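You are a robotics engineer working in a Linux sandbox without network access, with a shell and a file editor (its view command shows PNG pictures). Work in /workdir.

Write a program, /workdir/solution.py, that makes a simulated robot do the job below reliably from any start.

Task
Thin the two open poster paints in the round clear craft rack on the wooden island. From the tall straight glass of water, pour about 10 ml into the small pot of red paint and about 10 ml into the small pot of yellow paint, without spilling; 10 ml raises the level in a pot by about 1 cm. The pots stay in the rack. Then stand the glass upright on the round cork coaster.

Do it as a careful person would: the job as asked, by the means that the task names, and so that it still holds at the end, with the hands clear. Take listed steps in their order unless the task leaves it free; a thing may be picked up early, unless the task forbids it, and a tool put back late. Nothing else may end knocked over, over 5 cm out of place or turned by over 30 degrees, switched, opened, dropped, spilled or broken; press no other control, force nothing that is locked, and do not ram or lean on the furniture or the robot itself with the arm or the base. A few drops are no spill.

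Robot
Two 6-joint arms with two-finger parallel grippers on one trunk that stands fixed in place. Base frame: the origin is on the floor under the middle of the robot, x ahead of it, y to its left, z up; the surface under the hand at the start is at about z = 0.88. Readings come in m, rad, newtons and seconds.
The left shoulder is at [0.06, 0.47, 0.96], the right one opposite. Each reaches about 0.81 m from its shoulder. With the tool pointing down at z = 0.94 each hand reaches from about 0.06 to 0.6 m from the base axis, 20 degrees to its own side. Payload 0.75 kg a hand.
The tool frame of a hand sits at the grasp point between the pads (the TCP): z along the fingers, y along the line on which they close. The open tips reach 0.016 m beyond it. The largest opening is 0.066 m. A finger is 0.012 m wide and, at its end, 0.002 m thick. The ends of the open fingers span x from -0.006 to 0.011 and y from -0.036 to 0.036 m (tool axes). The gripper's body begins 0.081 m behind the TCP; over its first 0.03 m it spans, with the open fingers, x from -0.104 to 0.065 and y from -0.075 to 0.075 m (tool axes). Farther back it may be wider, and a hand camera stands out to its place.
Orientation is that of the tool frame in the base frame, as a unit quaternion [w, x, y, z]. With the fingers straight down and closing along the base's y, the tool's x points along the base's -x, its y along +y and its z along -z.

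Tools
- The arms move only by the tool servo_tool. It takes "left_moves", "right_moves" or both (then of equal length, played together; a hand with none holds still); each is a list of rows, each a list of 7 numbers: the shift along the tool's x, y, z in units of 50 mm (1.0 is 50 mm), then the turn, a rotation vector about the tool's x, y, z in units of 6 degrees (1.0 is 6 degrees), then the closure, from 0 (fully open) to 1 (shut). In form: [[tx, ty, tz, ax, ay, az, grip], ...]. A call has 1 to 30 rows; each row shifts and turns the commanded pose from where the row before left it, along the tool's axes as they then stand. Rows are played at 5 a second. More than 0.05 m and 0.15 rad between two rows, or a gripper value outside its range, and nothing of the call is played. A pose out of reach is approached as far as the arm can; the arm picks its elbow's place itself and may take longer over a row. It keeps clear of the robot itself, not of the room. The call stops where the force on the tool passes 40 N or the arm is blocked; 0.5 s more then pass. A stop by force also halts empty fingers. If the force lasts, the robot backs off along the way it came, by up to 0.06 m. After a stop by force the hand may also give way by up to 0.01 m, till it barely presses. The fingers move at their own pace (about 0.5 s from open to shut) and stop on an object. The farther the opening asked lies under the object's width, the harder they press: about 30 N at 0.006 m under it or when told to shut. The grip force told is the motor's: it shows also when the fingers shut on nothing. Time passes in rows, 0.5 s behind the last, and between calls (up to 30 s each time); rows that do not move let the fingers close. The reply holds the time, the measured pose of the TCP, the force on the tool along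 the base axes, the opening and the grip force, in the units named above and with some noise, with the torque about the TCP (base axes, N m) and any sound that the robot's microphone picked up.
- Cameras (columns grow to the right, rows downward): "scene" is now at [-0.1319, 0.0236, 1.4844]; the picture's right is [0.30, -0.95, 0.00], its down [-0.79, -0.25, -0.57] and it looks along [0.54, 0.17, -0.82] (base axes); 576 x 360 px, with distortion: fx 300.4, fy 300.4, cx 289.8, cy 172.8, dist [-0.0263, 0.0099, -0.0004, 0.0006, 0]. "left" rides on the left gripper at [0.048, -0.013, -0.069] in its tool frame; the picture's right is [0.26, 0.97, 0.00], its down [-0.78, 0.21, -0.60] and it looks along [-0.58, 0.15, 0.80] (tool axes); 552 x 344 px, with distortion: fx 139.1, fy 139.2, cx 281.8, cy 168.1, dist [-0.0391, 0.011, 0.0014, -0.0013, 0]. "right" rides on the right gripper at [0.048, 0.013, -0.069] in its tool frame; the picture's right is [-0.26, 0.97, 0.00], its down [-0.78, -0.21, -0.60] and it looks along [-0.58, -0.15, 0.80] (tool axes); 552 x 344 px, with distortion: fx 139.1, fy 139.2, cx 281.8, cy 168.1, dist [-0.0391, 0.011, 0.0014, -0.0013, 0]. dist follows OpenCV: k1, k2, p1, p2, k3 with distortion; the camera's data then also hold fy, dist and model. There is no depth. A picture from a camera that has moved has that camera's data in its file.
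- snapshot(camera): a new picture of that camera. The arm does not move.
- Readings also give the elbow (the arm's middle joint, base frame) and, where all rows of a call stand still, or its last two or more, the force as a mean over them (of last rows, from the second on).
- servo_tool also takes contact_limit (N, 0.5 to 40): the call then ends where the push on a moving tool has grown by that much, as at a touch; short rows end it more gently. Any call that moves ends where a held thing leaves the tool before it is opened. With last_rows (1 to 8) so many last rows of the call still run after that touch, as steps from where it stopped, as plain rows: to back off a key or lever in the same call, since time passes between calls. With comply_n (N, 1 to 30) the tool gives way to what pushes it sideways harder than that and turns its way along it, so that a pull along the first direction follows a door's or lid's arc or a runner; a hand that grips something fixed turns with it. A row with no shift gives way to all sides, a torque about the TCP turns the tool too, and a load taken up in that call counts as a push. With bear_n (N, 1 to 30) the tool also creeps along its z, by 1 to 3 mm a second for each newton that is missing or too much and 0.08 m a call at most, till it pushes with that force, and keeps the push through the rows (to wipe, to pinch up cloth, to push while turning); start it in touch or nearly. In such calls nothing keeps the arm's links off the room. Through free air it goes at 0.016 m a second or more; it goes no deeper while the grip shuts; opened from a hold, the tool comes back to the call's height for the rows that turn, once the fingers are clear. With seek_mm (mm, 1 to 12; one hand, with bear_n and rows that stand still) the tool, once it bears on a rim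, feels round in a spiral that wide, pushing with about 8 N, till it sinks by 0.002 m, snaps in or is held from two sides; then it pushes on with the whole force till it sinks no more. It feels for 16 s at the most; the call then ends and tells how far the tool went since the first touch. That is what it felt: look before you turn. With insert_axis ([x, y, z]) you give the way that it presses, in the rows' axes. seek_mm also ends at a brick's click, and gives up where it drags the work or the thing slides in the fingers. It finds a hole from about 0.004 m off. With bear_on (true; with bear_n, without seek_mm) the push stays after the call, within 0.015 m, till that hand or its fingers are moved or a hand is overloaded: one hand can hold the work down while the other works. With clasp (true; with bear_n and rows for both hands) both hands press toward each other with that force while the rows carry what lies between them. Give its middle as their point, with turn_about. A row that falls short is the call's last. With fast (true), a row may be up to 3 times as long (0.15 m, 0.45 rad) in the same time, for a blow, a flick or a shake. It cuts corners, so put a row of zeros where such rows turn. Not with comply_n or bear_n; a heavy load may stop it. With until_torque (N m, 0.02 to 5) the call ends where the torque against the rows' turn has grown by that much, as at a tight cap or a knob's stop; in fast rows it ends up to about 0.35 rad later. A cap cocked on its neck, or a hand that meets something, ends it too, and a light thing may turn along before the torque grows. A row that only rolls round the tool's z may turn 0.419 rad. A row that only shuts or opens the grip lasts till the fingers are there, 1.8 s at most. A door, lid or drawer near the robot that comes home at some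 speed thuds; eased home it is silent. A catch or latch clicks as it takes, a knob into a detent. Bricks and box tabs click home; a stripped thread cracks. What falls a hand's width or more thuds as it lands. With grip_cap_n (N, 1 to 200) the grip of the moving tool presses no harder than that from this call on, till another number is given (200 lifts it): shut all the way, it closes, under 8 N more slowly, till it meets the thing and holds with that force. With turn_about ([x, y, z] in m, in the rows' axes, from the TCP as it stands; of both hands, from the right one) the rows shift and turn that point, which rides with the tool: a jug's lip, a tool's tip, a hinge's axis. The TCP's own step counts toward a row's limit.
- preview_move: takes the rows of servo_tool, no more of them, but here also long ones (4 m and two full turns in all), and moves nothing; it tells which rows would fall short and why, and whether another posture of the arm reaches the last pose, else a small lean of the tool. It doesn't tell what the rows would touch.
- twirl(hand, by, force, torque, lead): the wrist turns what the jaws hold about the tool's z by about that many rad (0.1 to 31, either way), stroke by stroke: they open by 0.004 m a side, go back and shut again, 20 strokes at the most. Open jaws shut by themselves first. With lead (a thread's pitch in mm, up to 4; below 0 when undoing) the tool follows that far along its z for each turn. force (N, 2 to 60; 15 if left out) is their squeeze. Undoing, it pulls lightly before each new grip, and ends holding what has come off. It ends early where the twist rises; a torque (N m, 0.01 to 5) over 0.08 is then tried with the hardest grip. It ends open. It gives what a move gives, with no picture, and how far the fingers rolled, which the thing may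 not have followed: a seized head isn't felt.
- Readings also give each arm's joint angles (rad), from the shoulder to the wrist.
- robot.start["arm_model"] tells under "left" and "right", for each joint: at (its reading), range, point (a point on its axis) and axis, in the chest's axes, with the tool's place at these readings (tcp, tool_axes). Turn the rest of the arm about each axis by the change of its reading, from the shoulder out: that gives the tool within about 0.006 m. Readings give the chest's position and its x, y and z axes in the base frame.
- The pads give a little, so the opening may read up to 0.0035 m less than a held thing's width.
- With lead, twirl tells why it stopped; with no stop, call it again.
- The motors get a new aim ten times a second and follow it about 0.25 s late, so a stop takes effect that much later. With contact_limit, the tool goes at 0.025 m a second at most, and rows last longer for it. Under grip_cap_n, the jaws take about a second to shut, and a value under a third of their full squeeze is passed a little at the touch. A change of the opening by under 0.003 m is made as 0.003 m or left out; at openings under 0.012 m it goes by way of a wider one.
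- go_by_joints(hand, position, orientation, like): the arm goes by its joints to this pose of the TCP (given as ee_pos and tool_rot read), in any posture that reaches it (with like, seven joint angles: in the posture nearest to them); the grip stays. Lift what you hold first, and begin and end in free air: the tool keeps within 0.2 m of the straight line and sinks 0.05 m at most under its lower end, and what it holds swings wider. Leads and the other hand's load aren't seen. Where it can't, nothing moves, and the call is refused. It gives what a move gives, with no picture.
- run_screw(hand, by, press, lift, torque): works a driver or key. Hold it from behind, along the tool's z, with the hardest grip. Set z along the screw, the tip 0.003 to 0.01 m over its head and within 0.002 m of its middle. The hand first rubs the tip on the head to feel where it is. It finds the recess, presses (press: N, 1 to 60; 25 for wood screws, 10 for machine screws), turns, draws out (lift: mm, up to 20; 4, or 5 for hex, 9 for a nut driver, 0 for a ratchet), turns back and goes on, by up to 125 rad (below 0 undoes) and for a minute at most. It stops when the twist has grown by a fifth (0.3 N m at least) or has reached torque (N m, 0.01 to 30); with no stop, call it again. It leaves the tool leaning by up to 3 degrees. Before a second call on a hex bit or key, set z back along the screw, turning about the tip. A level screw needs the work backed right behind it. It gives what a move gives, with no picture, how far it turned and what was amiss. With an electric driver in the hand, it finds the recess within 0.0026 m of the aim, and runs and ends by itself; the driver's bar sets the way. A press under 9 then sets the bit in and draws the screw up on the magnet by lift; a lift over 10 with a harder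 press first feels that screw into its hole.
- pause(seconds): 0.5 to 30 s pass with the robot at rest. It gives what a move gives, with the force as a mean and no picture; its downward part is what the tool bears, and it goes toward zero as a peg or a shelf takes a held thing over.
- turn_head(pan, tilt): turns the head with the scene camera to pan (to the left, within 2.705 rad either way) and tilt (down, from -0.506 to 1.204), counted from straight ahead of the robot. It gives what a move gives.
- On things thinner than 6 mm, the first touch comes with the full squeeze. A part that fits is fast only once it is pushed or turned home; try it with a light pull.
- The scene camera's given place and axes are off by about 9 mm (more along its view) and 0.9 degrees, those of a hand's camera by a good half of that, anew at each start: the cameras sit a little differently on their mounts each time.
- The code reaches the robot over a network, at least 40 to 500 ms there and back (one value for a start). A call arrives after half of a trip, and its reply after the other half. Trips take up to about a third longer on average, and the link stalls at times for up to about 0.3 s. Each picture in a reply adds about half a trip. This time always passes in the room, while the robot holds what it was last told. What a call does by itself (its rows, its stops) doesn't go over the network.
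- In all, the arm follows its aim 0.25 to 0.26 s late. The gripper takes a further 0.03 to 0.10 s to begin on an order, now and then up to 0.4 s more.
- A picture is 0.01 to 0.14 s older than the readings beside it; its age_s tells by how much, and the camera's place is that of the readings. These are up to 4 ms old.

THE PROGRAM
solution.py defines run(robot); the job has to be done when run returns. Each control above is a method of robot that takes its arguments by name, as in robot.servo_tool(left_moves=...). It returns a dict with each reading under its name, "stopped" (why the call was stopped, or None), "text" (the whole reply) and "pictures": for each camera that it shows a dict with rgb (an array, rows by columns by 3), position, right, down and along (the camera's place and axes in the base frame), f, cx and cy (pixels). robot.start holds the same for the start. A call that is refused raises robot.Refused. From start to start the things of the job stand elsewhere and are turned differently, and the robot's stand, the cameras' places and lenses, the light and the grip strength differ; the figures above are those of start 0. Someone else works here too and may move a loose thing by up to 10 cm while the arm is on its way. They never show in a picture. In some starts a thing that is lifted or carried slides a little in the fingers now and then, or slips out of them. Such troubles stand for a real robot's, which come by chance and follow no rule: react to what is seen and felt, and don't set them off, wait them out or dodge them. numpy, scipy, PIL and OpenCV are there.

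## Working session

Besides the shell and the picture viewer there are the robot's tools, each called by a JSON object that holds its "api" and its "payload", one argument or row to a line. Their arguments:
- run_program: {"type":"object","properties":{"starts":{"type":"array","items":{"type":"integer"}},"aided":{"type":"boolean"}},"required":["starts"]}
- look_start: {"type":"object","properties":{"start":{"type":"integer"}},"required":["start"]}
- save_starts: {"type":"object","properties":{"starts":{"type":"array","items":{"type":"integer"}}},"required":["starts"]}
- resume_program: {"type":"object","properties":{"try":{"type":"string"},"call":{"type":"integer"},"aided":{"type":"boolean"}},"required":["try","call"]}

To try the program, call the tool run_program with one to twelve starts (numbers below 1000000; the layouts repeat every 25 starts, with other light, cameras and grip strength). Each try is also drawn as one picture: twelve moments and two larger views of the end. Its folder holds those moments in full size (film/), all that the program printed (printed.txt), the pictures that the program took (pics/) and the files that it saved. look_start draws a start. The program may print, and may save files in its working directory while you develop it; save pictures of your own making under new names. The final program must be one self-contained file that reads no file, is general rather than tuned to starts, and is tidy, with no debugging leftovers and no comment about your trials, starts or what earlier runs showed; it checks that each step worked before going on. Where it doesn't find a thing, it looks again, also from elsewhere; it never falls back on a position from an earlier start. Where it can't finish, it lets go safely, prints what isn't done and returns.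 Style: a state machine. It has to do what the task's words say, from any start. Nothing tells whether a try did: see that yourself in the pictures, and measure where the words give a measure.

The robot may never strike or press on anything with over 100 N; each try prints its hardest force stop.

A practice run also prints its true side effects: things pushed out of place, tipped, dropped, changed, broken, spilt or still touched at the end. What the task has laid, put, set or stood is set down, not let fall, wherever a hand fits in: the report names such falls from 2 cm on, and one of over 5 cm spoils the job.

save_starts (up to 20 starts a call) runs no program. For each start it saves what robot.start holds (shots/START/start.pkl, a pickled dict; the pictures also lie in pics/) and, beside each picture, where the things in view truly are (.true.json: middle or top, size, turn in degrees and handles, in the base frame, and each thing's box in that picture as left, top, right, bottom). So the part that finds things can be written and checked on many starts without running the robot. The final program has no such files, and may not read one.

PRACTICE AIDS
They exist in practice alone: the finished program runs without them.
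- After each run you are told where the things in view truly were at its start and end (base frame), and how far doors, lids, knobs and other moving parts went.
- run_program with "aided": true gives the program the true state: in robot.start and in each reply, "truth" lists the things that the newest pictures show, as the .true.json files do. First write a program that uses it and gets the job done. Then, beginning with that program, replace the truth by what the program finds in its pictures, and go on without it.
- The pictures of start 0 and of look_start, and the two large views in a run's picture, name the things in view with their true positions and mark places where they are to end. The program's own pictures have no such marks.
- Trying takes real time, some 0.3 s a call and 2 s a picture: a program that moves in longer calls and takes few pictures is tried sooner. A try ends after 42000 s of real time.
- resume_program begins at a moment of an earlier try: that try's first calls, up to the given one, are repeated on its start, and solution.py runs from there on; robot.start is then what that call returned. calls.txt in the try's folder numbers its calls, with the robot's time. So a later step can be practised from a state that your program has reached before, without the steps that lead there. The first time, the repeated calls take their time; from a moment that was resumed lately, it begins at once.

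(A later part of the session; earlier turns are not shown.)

View /workdir/dev/s.png

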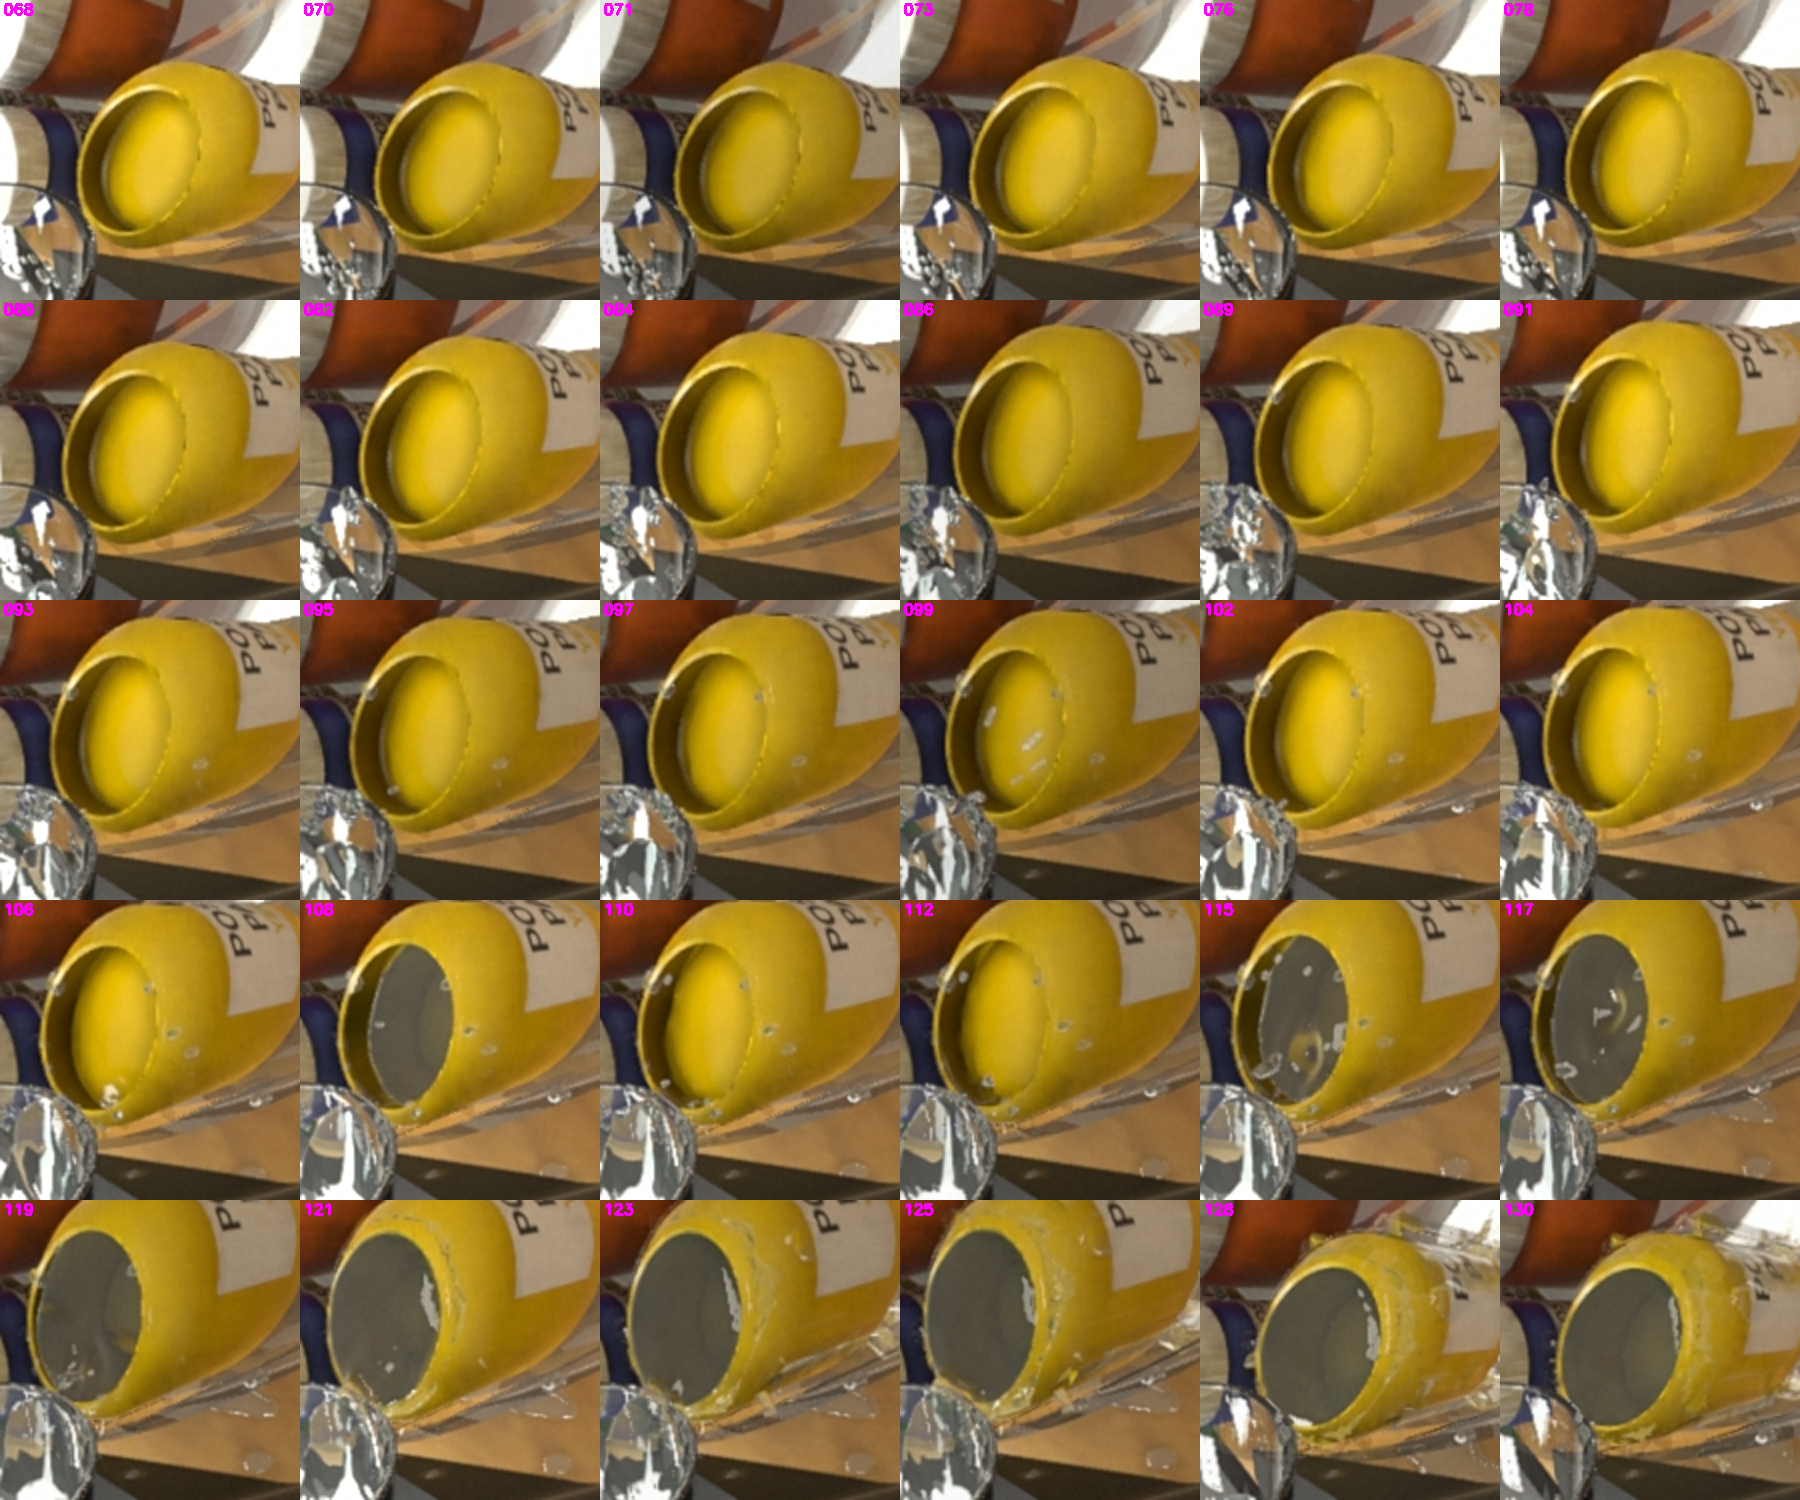

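```bash
cd /workdir; ls; ls dev runs; cat dev/lib0.py dev/lib1.py
```

```text
dev
pics
runs
shots
solution.py
start0
dev:
crop.py
e1.py
e10.py
e11.py
e12.py
e2.py
e3.py
e4.py
e5.py
e6.py
e7.py
e8.py
e9.py
explore.py
fing.py
fing2.py
fov.py
gl1.py
hs.py
layouts.py
lib0.py
lib1.py
m0.png
m1.png
m2.png
mont.py
ov.py
potfit.pkl
potfit.py
rimfit.py
s.png
s1.png
sheet.py
top.py
vis0.py
vis1.py
z.png
zoom.py

runs:
003_start4
004_start9
005_start14
005_start17
005_start3
005_start4
005_start6
005_start9
006_start9
007_start9
008_start9
009_start9
010_start14
010_start16
010_start9
011_start9
012_start9
013_start9
014_start9
import numpy as np, cv2, pickle, time
from scipy.spatial.transform import Rotation as Rot
np.set_printoptions(precision=4, suppress=True, linewidth=160)
def unit(v):
    v=np.asarray(v,float); return v/np.linalg.norm(v)
def rotv(v): return Rot.from_rotvec(v).as_matrix()
def logr(R): return Rot.from_matrix(R).as_rotvec()
def qmat(q): return Rot.from_quat([q[1],q[2],q[3],q[0]]).as_matrix()
def matq(R):
    q=Rot.from_matrix(R).as_quat(); return [float(q[3]),float(q[0]),float(q[1]),float(q[2])]
def tool_R(az,pitch,roll=0.0):
    """tool z at azimuth az, pitched down by pitch (deg); roll 0 has the camera below"""
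    a,p=np.radians([az,pitch])
    z=np.array([np.cos(a)*np.cos(p),np.sin(a)*np.cos(p),-np.sin(p)])
    y=np.array([-np.sin(a),np.cos(a),0]); x=np.cross(y,z)
    return np.column_stack([x,y,z])@rotv([0,0,np.radians(roll)])
def proj(p,X):
    d=np.asarray(X,float)-p['position']
    zc=d@p['along']; x=d@p['right']/zc; y=d@p['down']/zc
    k1,k2,p1,p2,_=p['dist']; r2=x*x+y*y; s=1+k1*r2+k2*r2*r2
    return np.stack([p['cx']+p['f']*(x*s+2*p1*x*y+p2*(r2+2*x*x)),p['cy']+p['fy']*(y*s+p1*(r2+2*y*y)+2*p2*x*y)],-1)
class Rig:
    def __init__(s,robot):
        s.r=robot; s.last=robot.start; s.log=[]
        s.cmd={h:s.pose(h) for h in('left','right')}
        s.grip={'left':0.0,'right':0.0}
    def pose(s,h): return np.array(s.last[h+'_ee_pos']),qmat(s.last[h+'_tool_rot'])
    def note(s,rep,tag):
        s.last=rep; s.log.append((tag,rep,{h:(c[0].copy(),c[1].copy()) for h,c in s.cmd.items()})); return rep
    def go(s,h,p,R,grip=None,step=0.03,turn=0.12,hold=0,tag='go',**kw):
        p=np.array(p,float); p0,R0=s.cmd[h]; w=logr(R0.T@R)
        if grip is not None: s.grip[h]=grip
        n=int(max(1,np.ceil(np.linalg.norm(p-p0)/step),np.ceil(np.linalg.norm(w)/turn)))
        rows=[]; Rc=R0
        for i in range(n):
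            rows.append([*(Rc.T@(p-p0)/n/0.05),*(w/n/np.radians(6)),s.grip[h]]); Rc=Rc@rotv(w/n)
        rows+=[[0,0,0,0,0,0,s.grip[h]]]*hold
        s.cmd[h]=(p,R)
        for i in range(0,len(rows),30):
            rep=s.note(s.r.servo_tool(**{h+'_moves':[[float(v) for v in r] for r in rows[i:i+30]]},**kw),tag)
        pm,Rm=s.pose(h)
        say(tag,h,'t',rep['t'],'stop',rep['stopped'],'dp',(pm-p)*1000,'dr',np.degrees(logr(Rm@R.T)),'q',rep[h+'_joint angles'],'F',rep[h+'_ft_force'],'gap',rep[h+'_finger_gap'],rep[h+'_gripper_force'],'pics',list(rep.get('pictures',{})))
        return rep
    def snap(s,c,tag='snap'):
        rep=s.r.snapshot(camera=c); s.log.append((tag,rep,dict(s.cmd))); return rep['pictures'][c]
    def save(s): pickle.dump(s.log,open('log.pkl','wb'))
SIDE={'right':1.0,'left':-1.0}
LO=np.array([-3.05,-1.81,0.035,-3.05,-1.83,-3.05]); HI=np.array([3.05,1.22,3.10,3.05,2.19,3.05])
UPPER,BEND,FORE,HAND=0.3058,0.1958,0.3,0.1997
def Rz(a): c,s=np.cos(a),np.sin(a); return np.array([[c,-s,0],[s,c,0],[0,0,1.]])
def Ry(a): c,s=np.cos(a),np.sin(a); return np.array([[c,0,s],[0,1.,0],[-s,0,c]])
def shoulder(h): return np.array([0.06,-0.47*SIDE[h],0.96])
def fk(h,q,full=False):
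    s=SIDE[h]; B=Rz(s*q[0]); e=shoulder(h)+UPPER*(B@Ry(q[1]+BEND))[:,2]
    F=B@Ry(q[1]+q[2]); w=e+FORE*F[:,2]; R=F@Rz(s*q[3])@Ry(q[4])@Rz(s*q[5]); p=w+HAND*R[:,2]
    return (p,R,e,w) if full else (p,R)
def ik(h,p,R):
    s=SIDE[h]; v=p-HAND*R[:,2]-shoulder(h); d=np.linalg.norm(v)
    c=(d*d-UPPER**2-FORE**2)/(2*UPPER*FORE)
    if abs(c)>1: return []
    g=np.arccos(c); az=np.arctan2(v[1],v[0])
    q2=np.arctan2(np.hypot(v[0],v[1]),v[2])-np.arctan2(FORE*np.sin(g),UPPER+FORE*np.cos(g))-BEND; q3=g+BEND
    M=(Rz(az)@Ry(q2+q3)).T@R; out=[]
    for sg in(1,-1):
        q5=sg*np.arccos(np.clip(M[2,2],-1,1)); q4=np.arctan2(sg*M[1,2],sg*M[0,2]); q6=np.arctan2(sg*M[2,1],-sg*M[2,0])
        q=np.array([s*az,q2,q3,s*q4,q5,s*q6])
        if (q>LO).all() and (q<HI).all(): out.append(q)
    return out
def q6of(rep,h): return np.delete(np.array(rep[h+'_joint angles']),2)
def goj(g,h,p,R,like=None,tag='goj'):
    sols=ik(h,np.array(p,float),R); ref=q6of(g.last,h) if like is None else like
    q=min(sols,key=lambda q:np.abs(q-ref).sum())
    g.cmd[h]=(np.array(p,float),R)
    rep=g.note(g.r.go_by_joints(hand=h,position=[float(v) for v in p],orientation=matq(R),like=[float(v) for v in np.insert(q,2,0)]),tag)
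    pm,Rm=g.pose(h)
    say(tag,h,'t',rep['t'],'stop',rep['stopped'],'dp',(pm-p)*1000,'dr',np.degrees(logr(Rm@R.T)),'q',rep[h+'_joint angles'],'want',q)
    return rep
def say(*a):
    with open('say.txt','a') as f: print(*a,file=f)
def settle(g,h,p,R,n=6,tol=0.0015,**kw):
    p=np.array(p,float)
    for i in range(n):
        t,Rm=g.pose(h); e=p-t; w=logr(R@Rm.T)
        if i and np.linalg.norm(e)<tol and np.linalg.norm(w)<0.006: break
        pc,Rc=g.cmd[h]; g.go(h,pc+e,rotv(w)@Rc,step=0.01,turn=0.04,**kw)
T0=time.time()
def follow(g,h,poses,tag='follow',hold=0,**kw):
    p0,R0=g.cmd[h]; rows=[]
    for p,R in poses:
        rows.append([*(R0.T@(p-p0)/0.05),*(logr(R0.T@R)/np.radians(6)),g.grip[h]]); p0,R0=p,R
    rows+=[[0,0,0,0,0,0,g.grip[h]]]*hold
    g.cmd[h]=(p0,R0)
    for i in range(0,len(rows),30):
        rep=g.note(g.r.servo_tool(**{h+'_moves':[[float(v) for v in r] for r in rows[i:i+30]]},**kw),tag)
        if rep['stopped'] or 'out of reach' in rep['text']: say('STOP',rep['text'])
    pm,Rm=g.pose(h); q=q6of(rep,h); qc=min(ik(h,p0,R0),key=lambda c:np.abs(c-q).sum())
    say(tag,'t',rep['t'],'real %.0f'%(time.time()-T0),'dp',((pm-p0)*1000).round(1),'qc',qc.round(4),'e',((q-qc)*1000).round(1),'gap',rep[h+'_finger_gap'])
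    return rep
def blend(a,b,n):
    s=np.linspace(0,1,n+1)[1:]; s=s*s*(3-2*s); return np.array(a)+s[:,None]*(np.array(b)-np.array(a))
def truth(rep,name): return [t for t in rep['truth'] if t['name']==name]
```

```bash
cd /workdir; cat dev/vis0.py dev/vis1.py
```

```text
from scipy.optimize import least_squares
class View:
    """A picture with its camera; the rows of R are the picture's right, down and along."""
    def __init__(s,pic,position=None,R=None):
        s.pic=pic; s.rgb=pic['rgb']
        s.p=np.array(pic['position'] if position is None else position,float)
        s.R=np.array([pic['right'],pic['down'],pic['along']],float) if R is None else R
    def moved(s,shift,turn=(0,0,0)):
        return View(s.pic,s.p+shift,s.R@rotv(turn).T)
    def project(s,X):
        d=(np.asarray(X,float)-s.p)@s.R.T; z=np.maximum(d[...,2],1e-3)
        x,y=np.clip(d[...,0]/z,-2.5,2.5),np.clip(d[...,1]/z,-2.5,2.5)
        k1,k2,p1,p2=s.pic['dist'][:4]; r2=x*x+y*y; k=1+k1*r2+k2*r2*r2
        return np.stack([s.pic['cx']+s.pic['f']*(x*k+2*p1*x*y+p2*(r2+2*x*x)),s.pic['cy']+s.pic['fy']*(y*k+p1*(r2+2*y*y)+2*p2*x*y)],-1)
    def rays(s,uv):
        K=np.array([[s.pic['f'],0,s.pic['cx']],[0,s.pic['fy'],s.pic['cy']],[0,0,1.]])
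        uv=np.asarray(uv,float); n=cv2.undistortPoints(uv.reshape(-1,1,2),K,np.array(s.pic['dist'],float)).reshape(-1,2)
        d=np.c_[n,np.ones(len(n))]@s.R
        return (d/np.linalg.norm(d,axis=1,keepdims=True)).reshape(uv.shape[:-1]+(3,))
    def on_level(s,uv,z):
        d=s.rays(uv); return s.p+d*((z-s.p[2])/d[...,2:])
def sample(img,uv):
    from scipy.ndimage import map_coordinates
    uv=np.asarray(uv)
    if img.ndim==3: return np.stack([sample(img[...,c],uv) for c in range(img.shape[2])],-1)
    return map_coordinates(img,[uv[...,1],uv[...,0]],order=1,mode='nearest')
def normals(view,X,T):
    uv=view.project(X); t=view.project(X+1e-4*T)-uv
    t/=np.linalg.norm(t,axis=-1,keepdims=True)+1e-12
    return uv,np.stack([t[...,1],-t[...,0]],-1)
def peak(prof,offs):
    i=np.clip(prof.argmax(1),1,len(offs)-2); k=np.arange(len(prof))
    a,b,c=prof[k,i-1],prof[k,i],prof[k,i+1]
    return offs[i]+(offs[1]-offs[0])*np.clip(0.5*(a-c)/np.minimum(a-2*b+c,-1e-9),-1,1),b
def finger_outline():
    X=[];T=[]
    for sg in(1,-1):
        m=np.array([1,sg,1])*1e-3
        C,A,B,B2,D=(m*v for v in([-22.65,38.8,-45],[-0.95,33,16.75],[8.65,33,16.75],[8.65,35.85,16.75],[16.3,50.75,-20]))
        for a,b,n,lo,hi in((C,A,24,0,0.96),(A,B,6,0.3,0.7),(B2,D,12,0.1,1)):
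            X.append(a+np.linspace(lo,hi,n)[:,None]*(b-a)); T.append(np.tile(sg*unit(b-a),(n,1)))
    return np.vstack(X),np.vstack(T)
def mount(pic,h):
    s=SIDE[h]; al=unit([-0.5774,-0.1535*s,0.802]); ri=unit([-0.2567*s,0.9665,0]); ri=unit(ri-(ri@al)*al)
    v=View(pic,np.array([0.048,0.013*s,-0.069]),np.array([ri,np.cross(al,ri),al]))
    lin=cv2.GaussianBlur(v.rgb.astype(np.float32).max(2),(0,0),0.7); g=np.log(lin+20); X,T=finger_outline()
    S=np.stack(np.meshgrid(*[np.arange(-0.0144,0.0145,0.0012)]*3),-1).reshape(-1,3)
    uv,n=normals(v,X[None,::2]-S[:,None],T[None,::2])
    sc=np.clip(sample(g,uv+2.5*n)-sample(g,uv-2.5*n),-0.6,0.6).mean(1)
    e=np.r_[S[sc.argmax()]*1e3,0,0,0]
    for w in(5,3,2):
        uv,n=normals(v.moved(e[:3]*1e-3,e[3:]*1e-2),X,T); offs=np.linspace(-w,w,17); pts=uv[:,None]+offs[None,:,None]*n[:,None]
        o,st=peak(sample(lin,pts+0.7*n[:,None])-sample(lin,pts-0.7*n[:,None]),offs); tg=uv+o[:,None]*n
        e=least_squares(lambda e:np.r_[((v.moved(e[:3]*1e-3,e[3:]*1e-2).project(X)-tg)*n).sum(1)*(st>12)/0.3,e[:3]/5,e[3:]/0.6],e,loss='soft_l1').x
    m=v.moved(e[:3]*1e-3,e[3:]*1e-2); return m.p,m.R
def hand_view(pic,mnt,t,R): return View(pic,t+R@mnt[0],mnt[1]@R.T)
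def cyl_frame(view,B,a):
    d=B-view.p; d=d-(d@a)*a; D=np.linalg.norm(d); n=d/D; return n,np.cross(a,n),D
def side_pts(view,B,a,r,hs,sg):
    n,l,D=cyl_frame(view,B,a); s=min(r/D,0.99)
    return B+np.outer(hs,a)+r*(-s*n+sg*np.sqrt(1-s*s)*l)
def ring_pts(view,B,a,r,h,ang):
    n,l,D=cyl_frame(view,B,a); c,s=np.cos(ang)[:,None],np.sin(ang)[:,None]
    return B+h*a+r*(-c*n+s*l),s*n+c*l
def search(score,x0,sigma,n=1500,rounds=9,keep=12,seed=0):
    """Annealed random search from several seeds; score takes a batch of rows."""
    rng=np.random.default_rng(seed); sigma=np.asarray(sigma,float)
    S=x0+rng.normal(size=(2*n,len(x0)))*sigma; S[0]=x0; sc=score(S,0)
    top=np.argsort(sc)[-keep:]; S=S[top]
    for k in range(1,rounds):
        C=S[:,None]+rng.normal(size=(keep,n//keep,len(x0)))*sigma*0.4*0.65**(k-1); C[:,0]=S
        sc=score(C.reshape(-1,len(x0)),k).reshape(keep,-1); S=C[np.arange(keep),sc.argmax(1)]; sc=sc.max(1)
    return S[sc.argmax()],sc.max()
def units(v): return v/np.linalg.norm(v,axis=-1,keepdims=True)
def glass_contour(v,S,r=0.031):
    B=S[:,None,:3]; a=units(np.c_[S[:,3:5],np.ones(len(S))])[:,None]
    d=B-v.p; d=d-(d*a).sum(-1,keepdims=True)*a; D=np.linalg.norm(d,axis=-1,keepdims=True); n=d/D; l=np.cross(a,n); s=np.minimum(r/D,0.99)
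    X=[];T=[]; hs=np.linspace(0.012,0.14,20)[None,:,None]
    for sg in(1,-1):
        X.append(B+hs*a+r*(-s*n+sg*np.sqrt(1-s*s)*l)); T.append(a+0*hs)
    ang=np.linspace(-1.3,1.3,12)[None,:,None]
    for h,rr in((0.15,r),(0.008,r-0.002)):
        X.append(B+h*a+rr*(-np.cos(ang)*n+np.sin(ang)*l)); T.append(np.sin(ang)*n+np.cos(ang)*l)
    return np.concatenate(X,1),np.concatenate(T,1)
def fit_glass(v,x0,sigma):
    f=cv2.GaussianBlur(v.rgb.astype(np.float32),(0,0),0.7)
    def score(S,k):
        w=1.5 if k<2 else 1.0
        uv,n=normals(v,*glass_contour(v,S)); tt=n[...,::-1]*[1,-1]
        d=np.abs(sample(f,uv+w*n)-sample(f,uv-w*n)).max(-1); e=np.abs(sample(f,uv+w*tt)-sample(f,uv-w*tt)).max(-1)
        return np.tanh((d-e)/8).mean(1)
    return search(score,x0,sigma,n=720)
def pour_pose(lip,phi,tilt,beta,side,Rg,tg):
    """tool pose for a glass whose frame (x = approach direction, z = axis, origin at the foot) is Rg,tg in the tool"""
    phi,tilt,beta=np.radians([phi,tilt,beta]); u=np.array([np.cos(phi),np.sin(phi),0]); w=np.array([0,0,1.]); s=np.cross(w,u)
    a=np.sin(tilt)*u+np.cos(tilt)*w; m=-np.cos(tilt)*u+np.sin(tilt)*w
    n=side*np.cos(beta)*s-np.sin(beta)*m
    G=np.column_stack([n,np.cross(a,n),a]); foot=lip+0.031*m-0.15*a
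    R=G@Rg.T; return foot-R@tg,R
def paintness(rgb,colour):
    r,g,b=np.moveaxis(rgb.astype(np.float32),-1,0)
    m=r-g-np.maximum(g-b,0) if colour=='red' else g-b-1.5*np.abs(0.86*r-g)
    return np.clip(m/(r+15),0,1)
def pot_outline(C,P,a,prof):
    """contour points (X), tangents for a pot with mouth centre P, axis a"""
    rb,zs,rt,rm=prof
    d=C-P; zc=d@a; e1=d-zc*a; rho=np.linalg.norm(e1); e1=e1/rho; e2=np.cross(a,e1)
    X=[];N=[]
    # shoulder: ellipse quadrant, sampled by direction round the axis
    th=np.linspace(0.9,2*np.pi-0.9,36); A,B=rb-rt,zs
    u=np.full(len(th),0.5)
    for i in range(6):
        r=rt+A*np.cos(u); z=-B+B*np.sin(u)
        u=np.arctan2(B*np.maximum(r-rho*np.cos(th),0),A*(zc-z))
    ok=u>0.02; er=np.outer(np.cos(th),e1)+np.outer(np.sin(th),e2)
    X.append((P+r[:,None]*er+z[:,None]*a)); N.append(units(B*np.cos(u)[:,None]*er+A*np.sin(u)[:,None]*a)); W=[ok*1.0]
    t0=np.arccos(min(rb/rho,1))
    for sg in(1,-1):
        er=np.cos(t0)*e1+sg*np.sin(t0)*e2; z=np.linspace(-zs,-0.03,5)
        X.append(P+rb*er+z[:,None]*a); N.append(np.tile(er,(5,1))); W.append(np.ones(5))
    th=np.linspace(0,2*np.pi,36,endpoint=False); er=np.outer(np.cos(th),e1)+np.outer(np.sin(th),e2)
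    return np.vstack(X),np.vstack(N),np.concatenate(W),P+rm*er,np.outer(-np.sin(th),e1)+np.outer(np.cos(th),e2),th
def outward(v,X,N):
    T=np.cross(N,X-v.p); uv,n=normals(v,X,units(T)); s=np.sign(((v.project(X+1e-4*N)-uv)*n).sum(-1,keepdims=True)); return uv,n*s
def targets(v,m,lum,P,a,prof,w):
    X,N,W,M,T,th=pot_outline(v.p,P,a,prof); offs=np.linspace(-w,w,21)
    uv,n=outward(v,X,N); pts=uv[:,None]+offs[None,:,None]*n[:,None]
    o,st=peak(sample(m,pts-0.8*n[:,None])-sample(m,pts+0.8*n[:,None]),offs); ins=(uv[:,1]>w+1)
    A=(uv+o[:,None]*n,n,W*(st>0.12)*ins)
    uv,n=normals(v,M,T); n*=np.sign(((uv-v.project(P))*n).sum(-1,keepdims=True)); pts=uv[:,None]+offs[None,:,None]*n[:,None]
    o,st=peak(sample(lum,pts+0.8*n[:,None])-sample(lum,pts-0.8*n[:,None]),offs)
    return A,(uv+o[:,None]*n,n,(st>0.15)*(np.cos(th)<0.2)*(uv[:,1]>w+1))
def resid(v,x,prof,tg):
    X,N,W,M,T,th=pot_outline(v.p,x[:3],unit([x[3],x[4],1]),prof)
    return np.concatenate([((v.project(Y)-t)*n).sum(1)*w for Y,(t,n,w) in zip((X,M),tg)])/0.4
def coarse(v,m,P,prof):
    S=P+np.stack(np.meshgrid(*[np.arange(-0.024,0.0241,0.002)]*3),-1).reshape(-1,3)
    X,N,W,M,T,th=pot_outline(v.p,P,np.array([0,0,1.]),prof); uv,n=outward(v,X,N); uv=v.project(X[None]+(S-P)[:,None])
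    sc=((sample(m,uv-2.5*n)-sample(m,uv+2.5*n))*W).mean(1); return S[sc.argmax()]
def ring(c,a,r,n=72):
    e1=unit(np.cross(a,[0.1,1,0.2])); e2=np.cross(a,e1); t=np.linspace(0,2*np.pi,n,endpoint=False)[:,None]
    return c+r*(np.cos(t)*e1+np.sin(t)*e2),np.cos(t)*e2-np.sin(t)*e1
def fit_rim(v,c,a,reach=(6,3,2),r=0.030):
    lum=np.log(cv2.GaussianBlur(v.rgb.astype(np.float32).mean(2),(0,0),0.8)+25); x=np.zeros(6)
    def model(x): return ring(c+x[:3]*1e-3,rotv(x[3:]*1e-2)@a,r)
    for w in reach:
        X,T=model(x); uv,n=normals(v,X,T); half=1.5+0.2/np.linalg.norm(X-v.p,axis=1)[:,None,None]
        offs=np.linspace(-w,w,25); pts=uv[:,None]+offs[None,:,None]*n[:,None]; d=half*n[:,None]
        mid=(sample(lum,pts-0.35*d)+sample(lum,pts)+sample(lum,pts+0.35*d))/3; A,B=sample(lum,pts+d),sample(lum,pts-d)
        o,st=peak(np.minimum(A,B)+0.15*np.abs(A-B)-mid,offs); tg=uv+o[:,None]*n; W=np.clip((st-0.1)/0.3,0,1)
        f=lambda x:((v.project(model(x)[0])-tg)*n).sum(1)
        x=least_squares(lambda x:np.r_[f(x)*W/0.4,x[:3]/10,x[3:]/8],x,loss='cauchy').x
    return c+x[:3]*1e-3,rotv(x[3:]*1e-2)@a,(W*(np.abs(f(x))<1)).mean()

PROF=np.array([0.0205,0.0043,0.0138,0.0153])
def fit_pot(v,P,colour,wide=True):
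    m=cv2.GaussianBlur(paintness(v.rgb,colour),(0,0),0.6); lum=np.log(cv2.GaussianBlur(v.rgb[...,0].astype(np.float32),(0,0),0.6)+15)
    x=np.r_[coarse(v,m,P,PROF) if wide else P,0,0]
    for w in(4,2.5,2):
        tg=targets(v,m,lum,x[:3],unit([x[3],x[4],1]),PROF,w)
        x=least_squares(lambda x:np.r_[resid(v,x,PROF,tg),x[3:]/0.03],x,loss='soft_l1',x_scale=[1e-3]*3+[0.02]*2).x
    return x
class Servo:
    W=0.7*np.array([9,36,14,10,10,10])*1e-3
    def __init__(s,g,h):
        s.g,s.h=g,h; q=q6of(g.last,h); s.qc=min(ik(h,*g.cmd[h]),key=lambda c:np.abs(c-q).sum()); s.lo=q-s.qc; s.hi=q-s.qc
    def move(s,qc,n,tag='move'):
        g,h=s.g,s.h; q0=q6of(g.last,h); follow(g,h,[fk(h,q) for q in blend(s.qc,qc,n)],tag); s.qc=qc; q=q6of(g.last,h); e=q-qc
        up,dn=q-q0>0.0025,q-q0<-0.0025
        s.lo=np.where(up,e,np.where(dn,e-s.W,np.minimum(s.lo,e))); s.hi=np.where(dn,e,np.where(up,e+s.W,np.maximum(s.hi,e)))
    def reach(s,p,R,tries=3,tol=0.0015):
        g,h=s.g,s.h
        for i in range(tries):
            q=q6of(g.last,h); qt=min(ik(h,p,R),key=lambda c:np.abs(c-q).sum()); d=qt-q
            err=np.linalg.norm(fk(h,q)[0]-p); say('reach',((fk(h,q)[0]-p)*1e3).round(1),(d*1e3).round(1))
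            if err<tol and np.abs(d).max()<0.012: break
            s.move(np.where(d>0.002,qt-s.lo,np.where(d<-0.002,qt-s.hi,s.qc)),int(max(2,err/0.005,np.abs(d).max()/0.03)))
```

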